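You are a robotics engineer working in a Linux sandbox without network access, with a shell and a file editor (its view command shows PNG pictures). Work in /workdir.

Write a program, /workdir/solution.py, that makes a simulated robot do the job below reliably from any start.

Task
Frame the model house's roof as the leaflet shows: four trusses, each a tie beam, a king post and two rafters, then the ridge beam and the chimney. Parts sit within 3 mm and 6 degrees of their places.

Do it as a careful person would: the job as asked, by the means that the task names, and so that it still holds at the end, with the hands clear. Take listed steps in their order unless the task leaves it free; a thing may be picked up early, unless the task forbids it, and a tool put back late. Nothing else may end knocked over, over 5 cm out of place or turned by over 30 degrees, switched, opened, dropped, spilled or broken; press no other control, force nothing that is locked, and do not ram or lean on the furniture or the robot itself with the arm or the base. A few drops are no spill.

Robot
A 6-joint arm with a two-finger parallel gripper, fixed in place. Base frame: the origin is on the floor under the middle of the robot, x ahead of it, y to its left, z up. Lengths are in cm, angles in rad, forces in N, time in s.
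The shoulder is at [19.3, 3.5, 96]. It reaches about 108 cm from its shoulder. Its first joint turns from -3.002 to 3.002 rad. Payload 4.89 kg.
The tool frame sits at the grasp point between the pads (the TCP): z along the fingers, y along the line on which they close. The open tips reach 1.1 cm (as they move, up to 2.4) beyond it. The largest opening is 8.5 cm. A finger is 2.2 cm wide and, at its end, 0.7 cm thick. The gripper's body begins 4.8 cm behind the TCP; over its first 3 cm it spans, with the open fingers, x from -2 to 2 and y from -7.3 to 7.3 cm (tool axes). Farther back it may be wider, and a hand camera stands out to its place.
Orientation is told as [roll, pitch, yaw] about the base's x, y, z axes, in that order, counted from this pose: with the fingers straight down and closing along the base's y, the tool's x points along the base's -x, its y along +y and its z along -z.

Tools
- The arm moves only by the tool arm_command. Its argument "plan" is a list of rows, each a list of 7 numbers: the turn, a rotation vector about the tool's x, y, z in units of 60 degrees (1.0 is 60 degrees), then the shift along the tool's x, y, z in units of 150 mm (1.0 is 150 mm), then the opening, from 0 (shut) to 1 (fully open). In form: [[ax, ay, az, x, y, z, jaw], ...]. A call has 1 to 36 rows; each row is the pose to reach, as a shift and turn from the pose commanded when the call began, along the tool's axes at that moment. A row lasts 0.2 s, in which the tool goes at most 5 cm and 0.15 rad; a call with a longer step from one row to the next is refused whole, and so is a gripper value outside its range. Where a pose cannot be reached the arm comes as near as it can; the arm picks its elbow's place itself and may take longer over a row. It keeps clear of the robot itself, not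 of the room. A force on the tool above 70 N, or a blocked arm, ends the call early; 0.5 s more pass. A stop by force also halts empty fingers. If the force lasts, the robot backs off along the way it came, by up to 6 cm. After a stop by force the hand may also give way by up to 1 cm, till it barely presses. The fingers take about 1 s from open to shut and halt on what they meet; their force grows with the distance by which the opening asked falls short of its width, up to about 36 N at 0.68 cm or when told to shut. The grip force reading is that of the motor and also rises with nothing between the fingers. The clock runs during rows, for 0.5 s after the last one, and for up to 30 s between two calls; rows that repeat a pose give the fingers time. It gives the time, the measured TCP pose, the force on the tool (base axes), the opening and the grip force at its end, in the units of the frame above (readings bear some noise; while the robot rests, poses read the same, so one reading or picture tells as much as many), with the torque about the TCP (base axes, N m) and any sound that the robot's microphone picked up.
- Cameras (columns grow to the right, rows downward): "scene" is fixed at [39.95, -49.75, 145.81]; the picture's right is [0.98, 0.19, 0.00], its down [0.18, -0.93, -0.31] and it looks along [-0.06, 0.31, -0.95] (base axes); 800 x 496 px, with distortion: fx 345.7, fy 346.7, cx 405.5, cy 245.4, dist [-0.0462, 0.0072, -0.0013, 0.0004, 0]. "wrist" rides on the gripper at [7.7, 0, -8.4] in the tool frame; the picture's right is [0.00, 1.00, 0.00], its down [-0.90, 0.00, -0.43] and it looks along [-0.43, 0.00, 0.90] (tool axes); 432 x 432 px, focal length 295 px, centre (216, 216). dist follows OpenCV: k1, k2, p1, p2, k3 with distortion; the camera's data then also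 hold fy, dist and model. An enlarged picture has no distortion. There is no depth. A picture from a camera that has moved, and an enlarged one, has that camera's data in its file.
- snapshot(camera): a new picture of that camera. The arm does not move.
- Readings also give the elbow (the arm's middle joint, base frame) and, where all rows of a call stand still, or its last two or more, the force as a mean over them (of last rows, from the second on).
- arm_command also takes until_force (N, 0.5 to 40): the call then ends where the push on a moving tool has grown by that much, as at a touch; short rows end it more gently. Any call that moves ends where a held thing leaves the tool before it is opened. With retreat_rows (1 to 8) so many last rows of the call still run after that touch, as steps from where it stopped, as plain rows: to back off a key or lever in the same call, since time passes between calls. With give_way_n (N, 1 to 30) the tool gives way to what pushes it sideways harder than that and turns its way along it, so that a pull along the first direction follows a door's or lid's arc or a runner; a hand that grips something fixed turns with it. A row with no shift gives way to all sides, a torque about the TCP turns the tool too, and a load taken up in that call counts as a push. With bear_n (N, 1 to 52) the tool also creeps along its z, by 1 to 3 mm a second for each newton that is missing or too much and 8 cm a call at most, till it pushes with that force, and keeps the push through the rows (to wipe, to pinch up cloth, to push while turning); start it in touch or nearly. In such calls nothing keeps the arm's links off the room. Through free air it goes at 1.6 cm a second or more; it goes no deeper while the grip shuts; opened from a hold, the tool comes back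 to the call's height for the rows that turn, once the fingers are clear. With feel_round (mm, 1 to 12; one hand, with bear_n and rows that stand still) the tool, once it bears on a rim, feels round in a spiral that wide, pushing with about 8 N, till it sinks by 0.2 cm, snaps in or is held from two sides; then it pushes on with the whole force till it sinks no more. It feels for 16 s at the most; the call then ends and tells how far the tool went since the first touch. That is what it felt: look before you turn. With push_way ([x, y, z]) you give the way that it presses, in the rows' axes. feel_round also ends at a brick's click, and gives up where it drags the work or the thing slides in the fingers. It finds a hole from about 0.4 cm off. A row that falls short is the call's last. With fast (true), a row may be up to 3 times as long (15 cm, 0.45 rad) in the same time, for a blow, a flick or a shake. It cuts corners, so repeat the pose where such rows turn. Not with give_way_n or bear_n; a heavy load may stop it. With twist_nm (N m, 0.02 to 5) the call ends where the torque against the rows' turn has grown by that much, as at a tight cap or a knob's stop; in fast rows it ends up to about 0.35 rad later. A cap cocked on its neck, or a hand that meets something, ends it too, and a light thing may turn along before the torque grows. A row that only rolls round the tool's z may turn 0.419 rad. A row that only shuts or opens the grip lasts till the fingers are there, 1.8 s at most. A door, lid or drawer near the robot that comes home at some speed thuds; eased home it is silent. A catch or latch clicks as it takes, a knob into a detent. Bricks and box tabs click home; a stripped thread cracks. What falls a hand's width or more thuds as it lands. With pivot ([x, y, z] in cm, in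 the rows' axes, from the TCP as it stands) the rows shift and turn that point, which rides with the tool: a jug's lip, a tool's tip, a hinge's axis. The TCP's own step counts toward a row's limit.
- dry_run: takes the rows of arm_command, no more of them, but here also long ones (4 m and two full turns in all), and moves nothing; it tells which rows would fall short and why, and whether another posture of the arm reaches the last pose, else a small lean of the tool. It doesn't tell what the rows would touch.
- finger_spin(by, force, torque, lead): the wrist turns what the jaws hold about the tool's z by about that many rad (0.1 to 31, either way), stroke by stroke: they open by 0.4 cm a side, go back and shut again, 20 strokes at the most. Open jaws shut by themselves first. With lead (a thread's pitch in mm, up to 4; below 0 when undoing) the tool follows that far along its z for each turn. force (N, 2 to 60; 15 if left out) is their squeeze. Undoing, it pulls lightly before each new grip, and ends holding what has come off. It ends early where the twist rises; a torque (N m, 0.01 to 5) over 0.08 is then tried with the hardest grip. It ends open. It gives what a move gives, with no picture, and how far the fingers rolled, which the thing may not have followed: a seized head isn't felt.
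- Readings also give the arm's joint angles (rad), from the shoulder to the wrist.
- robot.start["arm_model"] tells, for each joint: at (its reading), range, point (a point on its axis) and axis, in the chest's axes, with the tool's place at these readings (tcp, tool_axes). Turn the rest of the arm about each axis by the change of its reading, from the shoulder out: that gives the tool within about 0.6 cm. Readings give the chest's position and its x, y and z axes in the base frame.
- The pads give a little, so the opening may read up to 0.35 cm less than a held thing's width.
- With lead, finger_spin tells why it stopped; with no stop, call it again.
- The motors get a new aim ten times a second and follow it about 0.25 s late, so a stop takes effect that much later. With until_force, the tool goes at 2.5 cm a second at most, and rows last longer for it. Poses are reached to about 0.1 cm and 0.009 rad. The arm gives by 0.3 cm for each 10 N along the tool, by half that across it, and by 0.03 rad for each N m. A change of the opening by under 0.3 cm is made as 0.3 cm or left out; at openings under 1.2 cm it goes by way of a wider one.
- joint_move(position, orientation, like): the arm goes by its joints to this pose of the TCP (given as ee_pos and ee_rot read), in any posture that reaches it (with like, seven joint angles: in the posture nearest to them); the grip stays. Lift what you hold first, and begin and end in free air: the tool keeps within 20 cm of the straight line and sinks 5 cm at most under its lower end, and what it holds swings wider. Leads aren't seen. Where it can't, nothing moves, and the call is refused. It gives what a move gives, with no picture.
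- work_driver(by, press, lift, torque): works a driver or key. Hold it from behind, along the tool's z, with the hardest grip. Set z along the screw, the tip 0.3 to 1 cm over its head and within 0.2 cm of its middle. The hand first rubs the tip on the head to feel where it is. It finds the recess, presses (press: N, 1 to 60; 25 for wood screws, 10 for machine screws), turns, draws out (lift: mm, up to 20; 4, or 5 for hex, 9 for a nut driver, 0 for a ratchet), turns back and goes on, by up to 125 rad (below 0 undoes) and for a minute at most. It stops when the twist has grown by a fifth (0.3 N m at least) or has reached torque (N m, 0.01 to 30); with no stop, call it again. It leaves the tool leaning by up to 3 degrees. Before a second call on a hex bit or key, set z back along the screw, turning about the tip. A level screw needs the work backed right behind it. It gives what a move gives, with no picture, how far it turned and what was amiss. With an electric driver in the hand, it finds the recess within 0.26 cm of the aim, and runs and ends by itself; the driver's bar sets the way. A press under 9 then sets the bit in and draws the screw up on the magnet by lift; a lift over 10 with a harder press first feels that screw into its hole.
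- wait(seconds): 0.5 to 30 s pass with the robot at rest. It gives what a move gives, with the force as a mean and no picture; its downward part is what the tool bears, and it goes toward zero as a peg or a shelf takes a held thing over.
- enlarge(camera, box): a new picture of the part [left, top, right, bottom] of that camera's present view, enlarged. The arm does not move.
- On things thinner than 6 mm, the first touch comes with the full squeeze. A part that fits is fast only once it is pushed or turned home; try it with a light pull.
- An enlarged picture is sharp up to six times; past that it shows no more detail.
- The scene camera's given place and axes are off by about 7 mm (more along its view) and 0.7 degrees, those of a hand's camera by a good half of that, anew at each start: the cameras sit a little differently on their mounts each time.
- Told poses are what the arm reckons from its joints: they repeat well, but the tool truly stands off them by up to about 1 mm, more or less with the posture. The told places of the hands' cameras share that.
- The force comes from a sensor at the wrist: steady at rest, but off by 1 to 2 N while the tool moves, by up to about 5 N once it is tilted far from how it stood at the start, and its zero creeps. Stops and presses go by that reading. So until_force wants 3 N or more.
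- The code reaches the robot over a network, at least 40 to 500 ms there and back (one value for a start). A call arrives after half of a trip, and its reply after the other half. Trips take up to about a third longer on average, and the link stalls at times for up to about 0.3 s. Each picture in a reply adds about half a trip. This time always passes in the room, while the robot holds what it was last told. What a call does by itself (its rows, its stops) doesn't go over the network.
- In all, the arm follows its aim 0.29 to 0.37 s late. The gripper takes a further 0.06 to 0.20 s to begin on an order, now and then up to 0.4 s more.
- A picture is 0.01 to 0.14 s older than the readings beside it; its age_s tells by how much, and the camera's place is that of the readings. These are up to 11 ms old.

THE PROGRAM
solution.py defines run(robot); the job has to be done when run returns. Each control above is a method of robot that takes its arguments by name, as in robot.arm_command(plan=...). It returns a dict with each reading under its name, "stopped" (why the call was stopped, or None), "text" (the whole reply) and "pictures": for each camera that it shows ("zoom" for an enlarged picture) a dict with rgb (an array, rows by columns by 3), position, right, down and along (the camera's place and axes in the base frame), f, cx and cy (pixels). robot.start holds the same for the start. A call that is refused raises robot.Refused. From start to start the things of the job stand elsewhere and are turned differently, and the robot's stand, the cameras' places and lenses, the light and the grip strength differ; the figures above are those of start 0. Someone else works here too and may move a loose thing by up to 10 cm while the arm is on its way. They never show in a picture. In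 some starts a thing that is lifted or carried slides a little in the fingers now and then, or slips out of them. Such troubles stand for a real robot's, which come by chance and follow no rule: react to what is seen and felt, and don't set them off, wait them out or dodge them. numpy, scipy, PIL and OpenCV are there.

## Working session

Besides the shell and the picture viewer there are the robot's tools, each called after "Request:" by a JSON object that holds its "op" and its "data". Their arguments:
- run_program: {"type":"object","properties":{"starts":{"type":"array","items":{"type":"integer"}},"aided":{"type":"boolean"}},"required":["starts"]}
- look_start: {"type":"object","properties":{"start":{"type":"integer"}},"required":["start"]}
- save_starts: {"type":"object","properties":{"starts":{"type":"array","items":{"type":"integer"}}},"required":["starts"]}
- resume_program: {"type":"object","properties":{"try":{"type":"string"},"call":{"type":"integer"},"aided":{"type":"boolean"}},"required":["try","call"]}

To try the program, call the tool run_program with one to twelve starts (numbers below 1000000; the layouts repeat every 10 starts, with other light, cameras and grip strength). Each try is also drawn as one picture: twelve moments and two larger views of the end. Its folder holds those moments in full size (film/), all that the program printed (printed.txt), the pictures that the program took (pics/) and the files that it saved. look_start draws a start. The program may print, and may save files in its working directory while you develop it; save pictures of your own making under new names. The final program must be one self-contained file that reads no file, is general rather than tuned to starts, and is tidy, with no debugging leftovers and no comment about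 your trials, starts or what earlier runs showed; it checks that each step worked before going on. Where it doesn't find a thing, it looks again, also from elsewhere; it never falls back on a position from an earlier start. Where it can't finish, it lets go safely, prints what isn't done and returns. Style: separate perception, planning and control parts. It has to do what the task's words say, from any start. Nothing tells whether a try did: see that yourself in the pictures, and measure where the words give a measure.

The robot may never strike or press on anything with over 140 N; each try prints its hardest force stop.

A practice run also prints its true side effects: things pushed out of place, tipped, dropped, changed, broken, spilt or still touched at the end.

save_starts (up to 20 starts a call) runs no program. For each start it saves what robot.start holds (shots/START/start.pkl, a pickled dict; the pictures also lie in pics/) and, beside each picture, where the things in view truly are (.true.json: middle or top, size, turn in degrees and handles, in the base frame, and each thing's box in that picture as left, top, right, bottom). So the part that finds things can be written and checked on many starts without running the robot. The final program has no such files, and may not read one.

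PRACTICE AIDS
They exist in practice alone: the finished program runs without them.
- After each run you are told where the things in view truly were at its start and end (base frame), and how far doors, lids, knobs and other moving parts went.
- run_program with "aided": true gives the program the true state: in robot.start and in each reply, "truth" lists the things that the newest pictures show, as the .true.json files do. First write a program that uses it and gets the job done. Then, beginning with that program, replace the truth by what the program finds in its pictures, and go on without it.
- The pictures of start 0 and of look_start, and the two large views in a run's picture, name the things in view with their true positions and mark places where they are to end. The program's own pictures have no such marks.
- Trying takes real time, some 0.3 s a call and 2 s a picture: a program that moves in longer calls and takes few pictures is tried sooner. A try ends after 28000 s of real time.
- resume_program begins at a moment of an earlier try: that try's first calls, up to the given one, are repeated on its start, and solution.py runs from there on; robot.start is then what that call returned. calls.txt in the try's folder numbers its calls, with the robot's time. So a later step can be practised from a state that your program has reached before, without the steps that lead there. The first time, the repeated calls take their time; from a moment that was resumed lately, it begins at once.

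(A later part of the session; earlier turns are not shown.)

```bash
cd /workdir && cat src/70_survey.py src/80_job.py
```

```text
# ======================================================================================================
# The job: looking around
# ======================================================================================================

MOST_ZOOM, SAFE_HEIGHT, MOST_DOUBTS = 2.5, 16.0, 3


class Surveyor:
    """Takes the hand and its camera around the table, and keeps the scene up to date.

    Doubts gather with each setback; when they are too many, the whole table is looked at anew.
    """

    def __init__(self, robot):
        self.arm, self.scene, self.kinematics = Arm(robot), Scene(), Kinematics(robot.start)
        self.lens = Lens(robot.start["pictures"]["wrist"], self.arm.tool)
        self.planner = Planner(self.kinematics, self.lens, self.scene)
        self.scene.table, self.doubts = self.arm.tool[2, 3] - 24, 0
        self.staggers = itertools.cycle((0.5, -0.25, 0.25, -0.5, 0.0))

    @property
    def gap(self):
        return round(self.arm.gap if self.scene.load else self.arm.opening, 1)

    def climb(self, height):
        """Takes the hand so much higher, and nearer to the robot if the arm is at full stretch."""
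        T = self.kinematics.setting_out(self.arm.aim).raised(self.arm.aim, height) if height > 0 else None
        if T is not None:
            self.arm.feel(T, force=20)

    def go(self, T):
        """Takes the hand to a pose by a clear way."""
        arm, safe_height = self.arm, self.scene.table + SAFE_HEIGHT
        legs = self.planner.way(arm.aim, T, self.gap)
        if legs is None and arm.aim[2, 3] < safe_height + 10:
            self.climb(5)
            legs = self.planner.way(arm.aim, T, self.gap)
        if legs and arm.follow(legs, safe_height):
            return
        self.planner.failed.append(T)
        if legs is None:
            raise NoWay("no clear way for the arm")
        self.doubts = MOST_DOUBTS
        self.climb(4)
        raise Setback("the arm was stopped on its way")

    def look(self, points=None):
        """A view from where the hand is, enlarged as far as some points allow."""
        zoom, centre = 1.0, None
        if points is not None:
            pixels = self.lens.pixels(apply(inv(self.arm.tool), points))
            zoom = min(MOST_ZOOM, self.lens.size / (1.15 * np.ptp(pixels, axis=0).max() + 30))
            centre = (pixels.min(0) + pixels.max(0)) / 2
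        view, load = View(self.arm.photograph(zoom, centre), self.lens, self.arm.gap), self.scene.load
        if load:
            view.riders.append(load.at(view.tool @ load.T))
        return view

    def tour(self, poses, points=None):
        """Views from those of some poses that the arm has a way to."""
        for T in poses:
            try:
                self.go(T)
            except NoWay:
                continue
            yield self.look(points)

    def look_round(self, points, count, distance, subject=None, taken=()):
        """Views of some points from different sides."""
        views = list(self.tour(self.planner.viewpoints(points, count, distance, self.arm.aim, self.gap, subject, taken), points))
        if not views:
            raise Setback("no place to look from")
        return views

    def view_house(self, count):
        house = self.scene.house
        return self.look_round(np.vstack([body.corners for body in (house, *self.scene.built.values())]), count, 36, house)

    def view_table(self, stagger):
        """Views that cover the table around the house."""
        return list(self.tour(self.planner.survey(self.arm.aim, self.gap, stagger)))

    def find_house(self):
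        """Sweeps the camera across the front of the robot till the house shows."""
        height, views = self.scene.table + 27, []
        bearings = (-28, 0, 28, 56)[::1 if self.kinematics.bearing(self.arm.tool[:3, 3]) < 14 * DEG else -1]
        stops = [(b, 50) for b in (*bearings, 84, -56)] + [(b, 64) for b in range(-42, 71, 28)]
        for view in self.tour(self.planner.overhead(bearing * DEG, reach, 0, height) for bearing, reach in stops):
            views.append(view)
            if len(views) > 1 and self.scene.find_house(views[-2:], height):
                return views
        raise Setback("the house is not to be seen")

    def survey(self):
        """Finds the house, the camera's true seat and all that stands on the table."""
        self.arm.opening, self.lens.error = FULL_GAP, np.eye(4)
        views = self.find_house() + self.view_house(4) + self.view_table(0.0)
        if not self.scene.calibrate(views):
            raise Setback("the views do not agree on the house")
        self.scene.detect_layout(views)
        for body in [body for body in self.scene.bodies if body.merit < CERTAIN and body.kind != "leaflet"]:
            self.inspect(body)
        if any(self.scene.missing(kind) for kind in COUNTS):
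            self.scene.detect_layout(views + self.view_table(next(self.staggers)))

    def inspect(self, body):
        """Has a close look at a thing, from more sides while it is in doubt which way round it is; tells whether it is there."""
        if body is self.scene.house:
            return self.scene.examine(body, self.view_house(4))
        views = []
        while len(views) < 5 and (not views or body.kind in LOOKALIKES and not body.bearer and body.conviction < FAIR_CONVICTION):
            views += self.look_round(body.corners, 2, 14 + 1.6 * body.shape.radius, body, views)
            if not self.scene.examine(body, views):
                self.scene.lose(body)
                return False
        return True

    def check_roof(self):
        """Sees whether all that was built still sits in its place; what bears a part that does is taken to do so too."""
        scene, views = self.scene, self.view_house(3)
        if scene.track(scene.house, views) < TRACKED["house"] and scene.examine(scene.house, views):
            scene.track(scene.house, views)
        for place, part in reversed(list(scene.built.items())):
            if not scene.bears(place) and not (scene.confirm(part, views) and scene.enter(part)):
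                self.inspect(part)
        return views

    def take_stock(self):
        """Looks at the house and the whole table anew."""
        self.doubts = 0
        self.scene.take_stock(self.check_roof() + self.view_table(next(self.staggers)))

    def search(self, kind):
        """Looks for a missing thing of a kind: around where it last was, and then all over the table."""
        scene, views = self.scene, []
        for body in [body for body in scene.lost if body.kind == kind][:1]:
            for radius, count, distance in ((11, 3, 30), (22, 4, 40)):
                middle = np.r_[body.middle[:2], scene.table + 2]
                views += self.look_round(middle + rings(0, 0, [(radius, 0)], 12), count, distance, body, views)
                scene.review(views)
                if scene.detect(kind, views, middle[:2] - radius - 8, middle[:2] + radius + 8, kind in PARTS):
                    return
        missing = scene.missing(kind)
        self.take_stock()
        scene.lost = [body for body in scene.lost if body.kind != kind]
        if scene.missing(kind) >= missing:
            raise Setback(f"a {kind} is not to be found")


# ======================================================================================================
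# The job: building
# ======================================================================================================

MOST_STEPS, MOST_SETBACKS, MOST_MISHAPS = 250, 40, 2
GOOD_ENOUGH = {"tie": 6.0, "post": 6.0, "rafter": 14.0, "ridge": 6.0, "chimney": 6.0}
# Attempt by attempt, where to try for a socket and for a place: so far along the pads, and so far across them.
SOCKET_PECKS = [[(0, 0)], [(0, 0), (0, 0.08), (0, -0.08)], [(0.12, 0), (-0.12, 0), (0.25, 0), (-0.25, 0)],
                [(0.2, 0.08), (-0.2, -0.08), (0.2, -0.08), (-0.2, 0.08)], [(0.42, 0), (-0.42, 0), (0.6, 0), (-0.6, 0)]]
PLACE_PECKS = [(0, 0), (0, 0), (0.13, 0), (-0.13, 0), (0, 0.1), (0, -0.1), (0, 0)]
FREE_RUNNING = 2.8


class Builder(Surveyor):
    """Takes the parts to their places, one carry at a time."""

    def __init__(self, robot):
        super().__init__(robot)
        self.latest = self.attempt = self.rechecked = None
        self.checked = 0

    def advance(self, places):
        """Takes the part that is easiest to get one hop nearer to its place."""
        kind = places[0].kind
        queue = self.planner.queue(kind, self.latest)
        if not queue:
            return self.search(kind)
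        routes = []
        for goals, by_table in ((places[:1], False), (places[:1], True), (places, True))[:len(places) + 1]:
            for part, toll in queue:
                if not part.examined and (kind == "rafter" or not part.flat) and (not self.inspect(part) or part.bearer):
                    return None
                hops, cost = self.planner.route(part, goals, by_table=by_table)
                routes += [(cost + toll, part, hops[0])] if hops else []
                if cost + toll < GOOD_ENOUGH[kind] + 3 * by_table:
                    break
            if any(cost < GOOD_ENOUGH[kind] + 3 + 6 * by_table for cost, _, _ in routes):
                break
        if not routes:
            return self.drag([part for part, _ in queue])
        _, part, hop = min(routes, key=lambda route: route[0])
        self.take(part, hop)
        return self.put(hop)

    def clear_house(self, stray):
        """Lays a part that fell on the house on the table again, or first what has been built in its way."""
        if not stray.examined:
            return self.inspect(stray)
        for part in self.planner.in_the_way(stray) or [stray]:
            hops, _ = self.planner.route(part, ())
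            if hops:
                self.take(part, hops[0])
                return self.put(hops[0])
        return self.drag([stray])

    def drag(self, parts):
        """Draws one of some parts, which no grasp reaches, into the open under the shut fingertips."""
        arm = self.arm
        for part in parts:
            plan = self.planner.drag(part)
            if plan:
                break
        else:
            raise Setback(f"no {parts[0].kind} can be reached")
        (T, travel), arm.opening, self.latest = plan, 0.0, part
        self.go(shift(0, 0, 4) @ T)
        self.planner.failed.append(T)
        arm.feel(shift(0, 0, -0.5) @ T, force=3, step=0.3)
        arm.rub(shift(travel) @ arm.aim, 4.0)
        self.scene.move(part, shift((arm.tool - T)[:3, 3] * (1, 1, 0)) @ part.T)
        arm.rise(5)
        self.inspect(part)

    def take(self, part, hop):
        """Takes a part from where it rests, and lifts it clear."""
        arm, scene, grasp = self.arm, self.scene, hop.grasp
        self.latest, self.attempt, arm.opening = part, part.T @ grasp.T, hop.to_take
        self.go(self.attempt @ shift(0, 0, -HOVER))
        view = self.look(part.corners)
        if not scene.follow(part, view) or part.merit < CERTAIN and not part.examined:
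            self.inspect(part)
            raise Setback(f"a {part.kind} is not where it was")
        scene.review([view])
        T = view.place(part) @ grasp.T
        distance, angle = apart(self.attempt, T)
        if distance > 0.8 or angle > 0.12 or self.planner.space(part).hand_room(T, hop.to_take) < -0.1:
            raise Setback(f"a {part.kind} lies otherwise than thought")
        if not arm.feel(T @ shift(0, 0, 2 - HOVER), T) and apart(arm.tool, T)[0] > 0.5:
            self.back_out(part, "the fingers met something on their way to")
        arm.grip(0)
        if abs(arm.gap - grasp.width) > 0.25:
            arm.grip(hop.to_take)
            self.back_out(part, "the fingers did not close on")
        scene.take_up(part, arm.tool, grasp)
        arm.held_width = grasp.width
        if not arm.feel(shift(0, 0, LIFT + part.sunk) @ arm.aim, force=15):
            arm.grip(hop.to_take)
            self.back_out(scene.set_down(arm.tool @ part.T, part.sunk), "something holds back")

    def back_out(self, part, trouble):
        self.arm.draw_back(HOVER)
        self.inspect(part)
        raise Setback(f"{trouble} a {part.kind}")

    def sight(self, station):
        """Looks at the load over its station; tells the tool pose that would set it down there."""
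        scene, load, support = self.scene, self.scene.load, station.support
        view = self.look(np.vstack([apply(T, load.shape.corners) for T in (self.arm.tool @ load.T, station.T)]))
        if not scene.track_load(view):
            self.arm.rise(station.depth + 2)
            self.put_aside()
            raise Setback(f"the {load.kind} did not sit in the fingers as it should")
        if support is None:
            return station.T @ inv(load.T)
        if scene.track(support, [view]) < TRACKED[support.kind] * (0.5 if support is self.rechecked else 1):
            self.arm.rise(station.depth + 1)
            self.rechecked, self.attempt = support, self.attempt if support is self.rechecked else None
            self.inspect(support)
            raise Setback(f"the {support.kind} may have moved")
        play = scene.play(station.place) if station.place else np.eye(4)
        return view.place(support) @ play @ station.local @ inv(load.T)

    def aim_for(self, hop):
        """As sight; and makes sure that the hand still has room if the load has slid in it."""
        T, space = self.sight(hop.station), self.planner.space()
        distance, angle = apart(T, hop.station.T @ hop.grasp.T)
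        if (distance > 0.3 or angle > 0.05) and min(
                space.hand_room(T, hop.to_leave), space.hand_room(T, self.gap) - 0.15 * bool(hop.station.place)) < 0:
            raise Setback(f"the hand has no room to put the {self.scene.load.kind} down")
        return T

    def misfit(self, T):
        """How far the load's corners are, at most, from where they would be with the tool at T."""
        return np.abs(apply(self.arm.tool, self.scene.load.corners) - apply(T, self.scene.load.corners)).max(0)

    def put(self, hop):
        """Carries the load to its station, lets it down there and lets go."""
        arm, station = self.arm, hop.station
        self.attempt = station.T @ inv(self.scene.load.T)
        self.go(self.planner.lookout(station, self.gap))
        T = self.aim_for(hop)
        self.go(shift(station.berth + (station.depth + LIFT) * Z) @ T)
        for attempt in range(len(PLACE_PECKS if station.place else SOCKET_PECKS)):
            near = arm.feel(shift(station.berth + (station.depth + 1.3) * Z) @ T, shift(0, 0, station.depth + 0.5) @ T, force=5)
            if near and self.let_down(self.sight(station) if station.support else T, station, attempt):
                return self.let_go(hop.to_leave, station)
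            arm.rise(max(0.6, T[2, 3] + station.depth + 1.3 - arm.aim[2, 3]))
            T = self.aim_for(hop)
        raise Setback(f"the {self.scene.load.kind} does not go into its place")

    def peck(self, T, depth, aside, force):
        """Tries to get the load started on its pegs or in its hole, somewhat aside from T.

        Tells the tool pose that would then set it down, whether the tool got low enough, and the push and the twist on it.
        """
        arm, across = self.arm, unit(T[:3, 1] * (1, 1, 0))
        T = shift(aside[0] * np.cross(across, Z) + aside[1] * across) @ T
        if arm.aim[2, 3] < T[2, 3] + depth + 0.15:
            arm.feel(shift(0, 0, 0.3) @ arm.aim, shift(0, 0, depth + 0.2) @ T, force=5, step=0.2)
        elif self.misfit(T)[:2].max() > 0.06:
            arm.feel(shift(0, 0, depth + 0.2) @ T, force=5, step=0.2)
        push, twist = arm.press(shift(0, 0, depth - 0.45) @ T, force, 0.14)
        return T, arm.tool[2, 3] - T[2, 3] < depth - 0.25, push, twist

    def thread(self, T, station, attempt):
        """Gets the load started at its station; tells the tool pose that then sets it down, or None."""
        most_twist = 0.2 + 0.05 * attempt
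        if not station.place:
            for aside in SOCKET_PECKS[attempt]:
                spot, low, _, twist = self.peck(T, station.depth, aside, 5)
                if low:
                    return spot if twist < most_twist else None
            return None
        spot, low, push, twist = self.peck(T, station.depth, PLACE_PECKS[attempt], 12)
        if low and push < FREE_RUNNING and twist < most_twist:
            return spot
        if attempt >= (len(PLACE_PECKS) - 1 if low else 2):
            self.arm.feel_round()
            return T
        return None

    def let_down(self, T, station, attempt):
        """Brings the load down from just above its station; tells whether it went home."""
        T = self.thread(T, station, attempt) if station.support else T
        if T is None:
            return False
        self.arm.press(shift(0, 0, -0.2) @ T, 12 if station.place else 5, 0.25)
        return (self.misfit(self.sight(station)) < (0.25 if station.place else (1.0, 1.0, 0.6))).all()

    def let_go(self, opening, station):
        """Opens the fingers, draws them back and sees how the part stands."""
        arm, scene = self.arm, self.scene
        arm.grip(opening)
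        T = arm.tool @ scene.load.T @ station.sag
        if not station.place:
            T[2, 3] = station.settled.T[2, 3]
        part = self.latest = scene.set_down(T, 0.0 if station.place else station.depth)
        arm.draw_back(HOVER)
        seen = scene.follow(part, self.look(part.corners)) and (scene.enter(part) or not station.place)
        if not seen and not (self.inspect(part) and (part.bearer or not station.place)):
            raise Setback(f"the {part.kind} did not stay as it was put")
        self.rechecked, self.doubts = None, 0

    def put_aside(self):
        """Lays the load on a free stretch of the table, however it sits in the fingers."""
        self.go(self.planner.over_free_table(self.gap))
        self.lay_down()

    def lay_down(self):
        """Lowers the load till it rests on whatever is below, and lets go."""
        arm = self.arm
        arm.feel(shift(0, 0, self.scene.table + fingertip(0) - arm.aim[2, 3]) @ arm.aim)
        arm.grip(min(FULL_GAP, arm.gap + 2))
        self.scene.drop(arm.tool)
        arm.draw_back(HOVER)

    def carry_on(self, places):
        """Finds a new route for a load whose first one has come to nothing, or puts it aside to be looked at anew."""
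        load = self.scene.load
        part, held = load.at(self.arm.tool @ load.T), Grasp(inv(load.T), self.arm.held_width)
        wanted = places[0].kind == load.kind and load.mishaps < MOST_MISHAPS and not self.scene.strays()
        load.mishaps += 1
        for by_table in (False, True) if wanted else ():
            hops, _ = self.planner.route(part, places, held, by_table)
            if hops:
                return self.put(hops[0])
        return self.put_aside()

    def step(self):
        """Does what is most pressing; tells whether there was anything left to do."""
        scene, places, self.attempt = self.scene, self.scene.open_places(), None
        if scene.ground is None:
            self.survey()
        elif self.doubts >= MOST_DOUBTS:
            self.take_stock()
        elif scene.lost:
            self.search(scene.lost[0].kind)
        elif scene.load:
            self.carry_on(places)
        elif scene.strays():
            self.clear_house(scene.strays()[0])
        elif len(scene.built) != self.checked and (not places or places in STEPS):
            self.check_roof()
            self.checked = len(scene.built)
        elif places:
            self.advance(places)
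        else:
            return False
        return True

    def build(self):
        setbacks = 0
        for _ in range(MOST_STEPS):
            try:
                if setbacks >= MOST_SETBACKS or not self.step():
                    return
            except Slip as slip:
                print(f"Trying again: {slip}.")
                self.scene.drop(self.arm.tool)
                self.arm.grip(3.0)
            except (Setback, self.arm.robot.Refused) as trouble:
                print(f"Trying again: {trouble}.")
                self.planner.failed += [self.attempt] * (self.attempt is not None)
                setbacks, self.doubts = setbacks + 1, self.doubts + 1

    def finish(self):
        """Leaves the hand empty and clear, and says what is not done."""
        for release in (self.put_aside, self.lay_down):
            with contextlib.suppress(Setback, self.arm.robot.Refused):
                if self.scene.load:
                    release()
        with contextlib.suppress(Setback, self.arm.robot.Refused):
            self.climb(self.scene.table + SAFE_HEIGHT + 6 - self.arm.aim[2, 3])
        undone = [place.name for step in STEPS for place in step if place not in self.scene.built]
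        print(f"Not done: {', '.join(undone)}." if undone else "The roof is framed.")


def run(robot):
    builder = Builder(robot)
    builder.build()
    builder.finish()
```

```bash
cd /workdir && cat src/40_motion.py src/60_control.py
```

```text
# ======================================================================================================
# Planning: reach, room and ways
# ======================================================================================================

FULL_GAP = 8.5
DOWN = pose(np.diag([-1.0, 1.0, -1.0]))
HAND_MARGINS = np.array([0.0, 0.03, 0.25, 0.3, 0.3, 0.3, 0.6, 0.6, 0.6, 0.6])
LINK_RADIUS = 6.0
# Turns of the first joint, and for each the least turn of the second that keeps the elbow off the robot's body.
ELBOW_CLEAR = (-2.0, -1.7, 0.4, 0.7, 1.6, 1.9), (0.4, -0.5, -0.5, -0.24, -0.07, 0.2)
IN_PASSING = np.array([0.04, 0.01, 0.15, 0.04, 0.15, 0.04])


class Kinematics:
    """The six-joint arm with its elbow up, sized from the robot's own description."""

    def __init__(self, start):
        model = start["arm_model"]
        used = [0, 1, 3, 4, 5, 6]
        point, axis = np.array(model["point"])[used], np.array(model["axis"])[used]
        self.base = point[0] + start["chest position"]
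        self.upper = np.linalg.norm(np.cross(point[2] - point[1], axis[1]))
        self.fore = np.linalg.norm(np.cross(point[3] - point[2], axis[1]))
        self.side = (point[4] - point[0]) @ axis[1]
        self.link = abs((point[5] - point[4]) @ axis[4])
        self.hand = (np.array(model["tcp"]) - point[4]) @ axis[5]
        low, high = np.array(model["range"])[used].T
        self.low = np.maximum(low + 0.06, (-9, -9, 0.36, -9, 0.4, -9))
        self.high = np.minimum(high - 0.06, (9, 9, 2.7, 9, 2.74, 9))
        self.leeway = np.zeros(6)

    def solve(self, T):
        """Joint angles for a tool pose, whatever the joints' ranges; None where there are none."""
        along = T[:3, 2]
        centre = T[:3, 3] - self.hand * along - self.base
        span = np.hypot(*centre[:2])
        if span < self.side + 8:
            return None
        pan = np.arctan2(centre[1], centre[0]) - np.arcsin(self.side / span)
        radial, lateral = np.array([np.cos(pan), np.sin(pan), 0]), np.array([-np.sin(pan), np.cos(pan), 0])
        a_r, a_l, a_z = along @ radial, along @ lateral, along[2]
        pitch = np.arctan2(-a_r, -a_z)
        link = np.cos(pitch) * radial - np.sin(pitch) * Z
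        r, z = centre @ radial - self.link * np.cos(pitch), centre[2] + self.link * np.sin(pitch)
        cosine = (r * r + z * z - self.upper ** 2 - self.fore ** 2) / (2 * self.upper * self.fore)
        if abs(cosine) > 1.01:
            return None
        elbow = np.arccos(np.clip(cosine, -1, 1))
        shoulder = np.arctan2(r, z) - np.arctan2(self.fore * np.sin(elbow), self.upper + self.fore * cosine)
        return np.array([pan, shoulder, elbow, shoulder + elbow - pitch, np.arccos(np.clip(a_l, -1, 1)),
                         np.arctan2(T[:3, 1] @ link, -T[:3, 0] @ link)])

    def strain(self, q):
        """How far each joint is beyond its easy range."""
        strain = np.maximum(self.low - q, q - self.high)
        strain[1] = max(strain[1], np.interp(q[0], *ELBOW_CLEAR) - q[1])
        return strain

    def elbow_clear(self, q):
        """The joint angles with the upper arm tipped forward as far as the robot's body calls for."""
        return q + max(0.0, np.interp(q[0], *ELBOW_CLEAR) - IN_PASSING[1] / 2 - q[1]) * np.array([0, 1, -1, 0, 0, 0])

    def joints(self, T):
        """Joint angles for a tool pose, or None where it is out of easy reach."""
        q = self.solve(T)
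        return q if q is not None and (self.strain(q) < self.leeway).all() else None

    def setting_out(self, T):
        """A copy for ways that begin at T: they may go somewhat beyond the easy range, and as far as T does."""
        wider, q = copy.copy(self), self.solve(T)
        wider.leeway = IN_PASSING if q is None else np.maximum(IN_PASSING, self.strain(q) + 0.03)
        return wider

    def raised(self, T, rise):
        """The pose so much higher, drawn in towards the robot or pushed out as far as its reach calls for."""
        for pull in sorted(np.arange(-int(rise), 1.5 * rise + 0.1, 0.5), key=abs):
            higher = shift(rise * Z - pull * self.outward(T[:3, 3])) @ T
            if self.joints(higher) is not None:
                return higher
        return None

    def skeleton(self, q):
        """The tool's pose, and the points from the elbow out to the back of the hand."""
        radial, lateral = np.array([np.cos(q[0]), np.sin(q[0]), 0]), np.array([-np.sin(q[0]), np.cos(q[0]), 0])
        pitch = q[1] + q[2] - q[3]
        elbow = self.base + self.upper * (np.sin(q[1]) * radial + np.cos(q[1]) * Z)
        wrist = elbow + self.fore * (np.sin(q[1] + q[2]) * radial + np.cos(q[1] + q[2]) * Z)
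        link = np.cos(pitch) * radial - np.sin(pitch) * Z
        along = np.cos(q[4]) * lateral - np.sin(q[4]) * (np.sin(pitch) * radial + np.cos(pitch) * Z)
        centre = wrist + self.side * lateral + self.link * link
        T = frame(np.cross(link, along), along, centre + self.hand * along) @ turn(Z, q[5])
        return T, np.array([elbow, wrist, wrist + self.side * lateral, centre, centre + (self.hand - 18) * along])

    def bearing(self, point):
        return np.arctan2(point[1] - self.base[1], point[0] - self.base[0])

    def outward(self, point):
        return unit((np.asarray(point) - self.base) * (1, 1, 0))


@functools.lru_cache(None)
def hand_solids(gap):
    """The hand's boxes as (inverse pose, half sizes, corners with their margin)."""
    return [(inv(B), half, apply(B, box(*np.outer(half + margin, (-1, 1)).ravel())))
            for (B, half), margin in zip(hand_boxes(gap), HAND_MARGINS)]


@functools.lru_cache(None)
def hand_hull(gap):
    corners = np.vstack([corners * (1, side, 1) for _, _, corners in hand_solids(gap) for side in (1, -1)])
    return corners[ConvexHull(corners).vertices]


def hand_distance(points, gap, room=3.0):
    """How far the nearest of some points, given in the tool frame, is from the hand, if that is less than the room."""
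    points = np.column_stack([points[:, 0], np.abs(points[:, 1]), points[:, 2]])
    for (back, half, corners), margin in zip(hand_solids(gap), HAND_MARGINS):
        close = points[(points[:, 2] < corners[:, 2].max() + room) & (points[:, 2] > corners[:, 2].min() - room)]
        if len(close) and room >= 0:
            outside = np.abs(apply(back, close)) - half
            distance = np.linalg.norm(np.maximum(outside, 0), axis=1) + np.minimum(outside.max(1), 0)
            room = min(room, distance.min() - margin)
    return room


class Space:
    """The things on the table as a cloud of points, to tell how much room the robot and its load have."""

    def __init__(self, kinematics, bodies, table):
        self.kinematics, self.table = kinematics, table
        self.wall = next((inv(body.T)[0] - (0, 0, 0, LEAFLET_DEPTH + 1) for body in bodies if body.kind == "leaflet"), None)
        self.cloud = np.vstack([apply(body.T, body.shape.surface) for body in bodies] or [np.zeros((1, 3))])
        self.coarse = self.cloud[::7]
        self.tree = cKDTree(self.cloud)

    def near(self, point, radius):
        return self.cloud[self.tree.query_ball_point(point, radius, return_sorted=False)]

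    def hand_room(self, T, gap):
        """The least room around hand and arm at a tool pose, up to 3 cm; below zero where they cannot be."""
        q = self.kinematics.joints(T)
        if q is None:
            return -9.0
        corners, joints = apply(T, hand_hull(gap)), self.kinematics.skeleton(q)[1]
        room = min(3.0, corners[:, 2].min() - self.table, joints[:, 2].min() - LINK_RADIUS - self.table,
                   np.hypot(*(np.vstack([joints[3:], corners]) - self.kinematics.base).T[:2]).min() - 16)
        if self.wall is not None:
            room = min(room, -(corners @ self.wall[:3]).max() - self.wall[3], -(joints @ self.wall[:3]).max() - self.wall[3] - LINK_RADIUS)
        if room >= 0:
            room = hand_distance(apply(inv(T), self.near(apply(T, (1, 0, -6)), 14)), gap, room)
        tall = self.coarse[self.coarse[:, 2] > joints[:, 2].min() - LINK_RADIUS - room]
        for a, b in zip(joints[:-1], joints[1:]) if len(tall) and room >= 0 else ():
            share = np.clip((tall - a) @ (b - a) / ((b - a) @ (b - a)), 0, 1)
            room = min(room, np.linalg.norm(tall - a - np.outer(share, b - a), axis=1).min() - LINK_RADIUS)
        return room

    def least_room(self, poses, gap):
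        room = 3.0
        for T in poses:
            room = min(room, self.hand_room(T, gap)) if room >= 0 else room
        return room

    def load_room(self, shape, T, above=-np.inf):
        """The least room around a part at a pose, up to 3 cm, towards all that reaches above a height."""
        room = min(3.0, apply(T, shape.corners)[:, 2].min() - self.table) if above < self.table else 3.0
        points = self.near(apply(T, shape.centre), shape.radius + 3)
        points = points[points[:, 2] > above]
        return min(room, shape.depth(apply(inv(T), points)).min()) if len(points) else room

    def room(self, T, gap, load=None):
        """As hand_room, with a load: a body whose pose is given in the tool frame."""
        room = self.hand_room(T, gap)
        return room if load is None or room < 0 else min(room, self.load_room(load.shape, T @ load.T))

    def swing(self, A, B):
        """Poses along which the joints turn evenly from A to B."""
        a, b = self.kinematics.joints(A), self.kinematics.joints(B)
        if a is None or b is None:
            return straight(A, B)
        count = int(np.ceil(max(np.abs(b - a).max() / 0.12, np.abs(b - a)[:3].max() / 0.025, 1)))
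        between = (self.kinematics.elbow_clear(a + (b - a) * k / count) for k in range(1, count))
        return [self.kinematics.skeleton(q)[0] for q in between] + [B]

    def way(self, A, B, gap, load=None):
        """Legs that lead from A to B, as low as leaves them room; None if there are none."""
        ends = [max(self.room(T, gap, load), -0.3) for T in (A, B)]

        def clear(poses, need):
            return all(self.room(T, gap, load) >= need for T in poses)

        distance, angle = np.linalg.norm((A - B)[:2, 3]), apart(A, B)[1]
        if distance < 6 and angle < 0.3 and clear(straight(A, B)[:-1], min(*ends, 1.5) - 0.3):
            return [straight(A, B)]
        lowest = self.table + (17 if distance > 15 else 8)
        for height in np.arange(max(min(A[2, 3], B[2, 3]), lowest), self.table + 46, 2.5):
            up, over = (T if T[2, 3] > height - 0.5 else self.kinematics.raised(T, height - T[2, 3]) for T in (A, B))
            if up is None or over is None:
                continue
            across = self.swing(up, over)
            if (clear([up, *across], 2.0) and (up is A or clear(straight(A, up), min(ends[0], 0.3) - 0.3))
                    and (over is B or clear(straight(over, B), min(ends[1], 0.3) - 0.3))):
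                return [straight(A, up)] * (up is not A) + [across] + [straight(over, B)] * (over is not B)
        return None


def straight(A, B, spacing=1.0, turning=0.1):
    distance, angle = apart(A, B)
    count = int(np.ceil(max(distance / spacing, angle / turning, 1)))
    return [blend(A, B, k / count) for k in range(1, count + 1)]



# ======================================================================================================
# Control
# ======================================================================================================

MAX_ROWS, ROW_SHIFT, ROW_TURN = 36, 4.4, 0.13
GUARD_FORCE = 12.0


class Setback(Exception):
    """A step did not work out. The scene holds what is known of the outcome, so the job can go on from there."""


class Slip(Setback):
    """What the fingers held has left them."""


class NoWay(Setback):
    """The arm has no clear way to a pose, and has not set out for it."""


def eased(poses):
    """Rows along closely spaced poses that ease in and out, in as many runs as their number calls for."""
    effort = np.cumsum([0] + [max(np.divide(apart(A, B), (ROW_SHIFT, ROW_TURN))) + 1e-9 for A, B in zip(poses[:-1], poses[1:])])
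    runs = int(np.ceil(effort[-1] / (MAX_ROWS - 3)))
    length = effort[-1] / runs
    rows = np.arange(int(np.ceil(length)) + 2) + 0.5
    speed = np.minimum(1, np.minimum(rows, len(rows) - rows) / 2)
    for run in range(runs):
        marks = np.interp(length * (run + np.cumsum(speed) / speed.sum()), effort, np.arange(len(poses)))
        yield [blend(poses[int(k)], poses[min(int(k) + 1, len(poses) - 1)], k % 1) for k in marks]


class Arm:
    """Sends moves to the robot, and keeps its last readings and the aim from which the next rows count."""

    def __init__(self, robot):
        self.robot, self.reading = robot, robot.start
        self.aim, self.doubt, self.opening, self.held_width = self.tool, 0.5, min(self.gap, FULL_GAP), 0.0

    @property
    def tool(self):
        turned = Rotation.from_euler("xyz", self.reading["ee_rot"]).as_matrix()
        return pose(turned, self.reading["ee_pos"]) @ DOWN

    @property
    def gap(self):
        return self.reading["finger_gap"]

    def send(self, poses, **options):
        """One call; tells whether the tool got to the last of the poses."""
        back = inv(self.aim)
        plan = [[*(rotation_vector(back @ T) / (60 * DEG)).tolist(), *((back @ T)[:3, 3] / 15).tolist(),
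                 float(self.opening / FULL_GAP)] for T in poses]
        self.reading = self.robot.arm_command(plan=plan, **options)
        if self.gap < self.held_width - 0.6:
            self.lose_aim()
            raise Slip("a part slipped out of the fingers")
        distance, angle = apart(self.tool, poses[-1])
        if self.reading["stopped"] or distance > 0.6 or angle > 0.04:
            self.lose_aim()
            return False
        if apart(self.aim, poses[-1])[0] > 0.5:
            self.aim, self.doubt = blend(poses[-1], self.tool, self.doubt), max(0.2, self.doubt / (1 + self.doubt))
        else:
            self.aim = poses[-1]
        return True

    def lose_aim(self):
        """After a stop the aim is only known to be near the tool; the next moves tell it better."""
        self.aim, self.doubt = self.tool, 0.9

    def follow(self, legs, safe_height):
        """Goes along legs of closely spaced poses; tells whether it got to the end.

        A leg that ends below the safe height stops at a touch, unless it leads upwards.
        """
        calls, start = [], self.aim
        for leg in legs:
            guarded = leg[-1][2, 3] < min(safe_height, start[2, 3] + 0.5 * apart(start, leg[-1])[0])
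            options = {"until_force": GUARD_FORCE} if guarded else {}
            for rows in eased([start, *leg]):
                if calls and calls[-1][1] == options and len(calls[-1][0]) + len(rows) <= MAX_ROWS:
                    calls[-1][0].extend(rows)
                else:
                    calls.append((rows, options))
            start = leg[-1]
        return all(self.send(rows, **options) for rows, options in calls)

    def feel(self, *targets, force=4.0, step=0.5):
        """Goes straight from target to target in short rows until something resists; tells whether it got to the last."""
        poses = [T for A, B in zip((self.aim, *targets), targets) for T in straight(A, B, step, 0.04)]
        return all(self.send(poses[k:k + MAX_ROWS], until_force=force) for k in range(0, len(poses), MAX_ROWS))

    def rise(self, height):
        return height <= 0 or self.feel(shift(0, 0, height) @ self.aim, force=20)

    def draw_back(self, distance):
        return self.feel(self.aim @ shift(0, 0, -distance), force=8)

    def press(self, T, force, step):
        """Pushes down to T; tells by how much the upward force grew, and the torque about the pads' axis."""
        before = self.reading
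        self.feel(T, force=force, step=step)
        force, torque = (np.subtract(self.reading[name], before[name]) for name in ("wrist_force", "wrist_torque"))
        return force[2], abs(torque @ T[:3, 1])

    def feel_round(self):
        """Bears down on a rim and feels round for the hole."""
        self.send([self.aim] * 2, bear_n=8.0, feel_round=3.0, push_way=(-self.aim[2, :3]).tolist())
        self.lose_aim()

    def rub(self, T, force):
        """Goes straight to T while bearing down on what lies under the fingertips."""
        self.send([self.aim] * 4 + straight(self.aim, T, 0.4), bear_n=force, push_way=(-self.aim[2, :3]).tolist())
        self.lose_aim()

    def grip(self, opening):
        self.opening, self.held_width = opening, 0.0
        self.send([self.aim] * 3)

    def photograph(self, zoom, centre):
        if zoom < 1.15:
            return self.robot.snapshot(camera="wrist")["pictures"]["wrist"]
        half = 216 / zoom
        u, v = np.clip(centre, half, 432 - half).tolist()
        return self.robot.enlarge(camera="wrist", box=[u - half, v - half, u + half, v + half])["pictures"]["zoom"]
```

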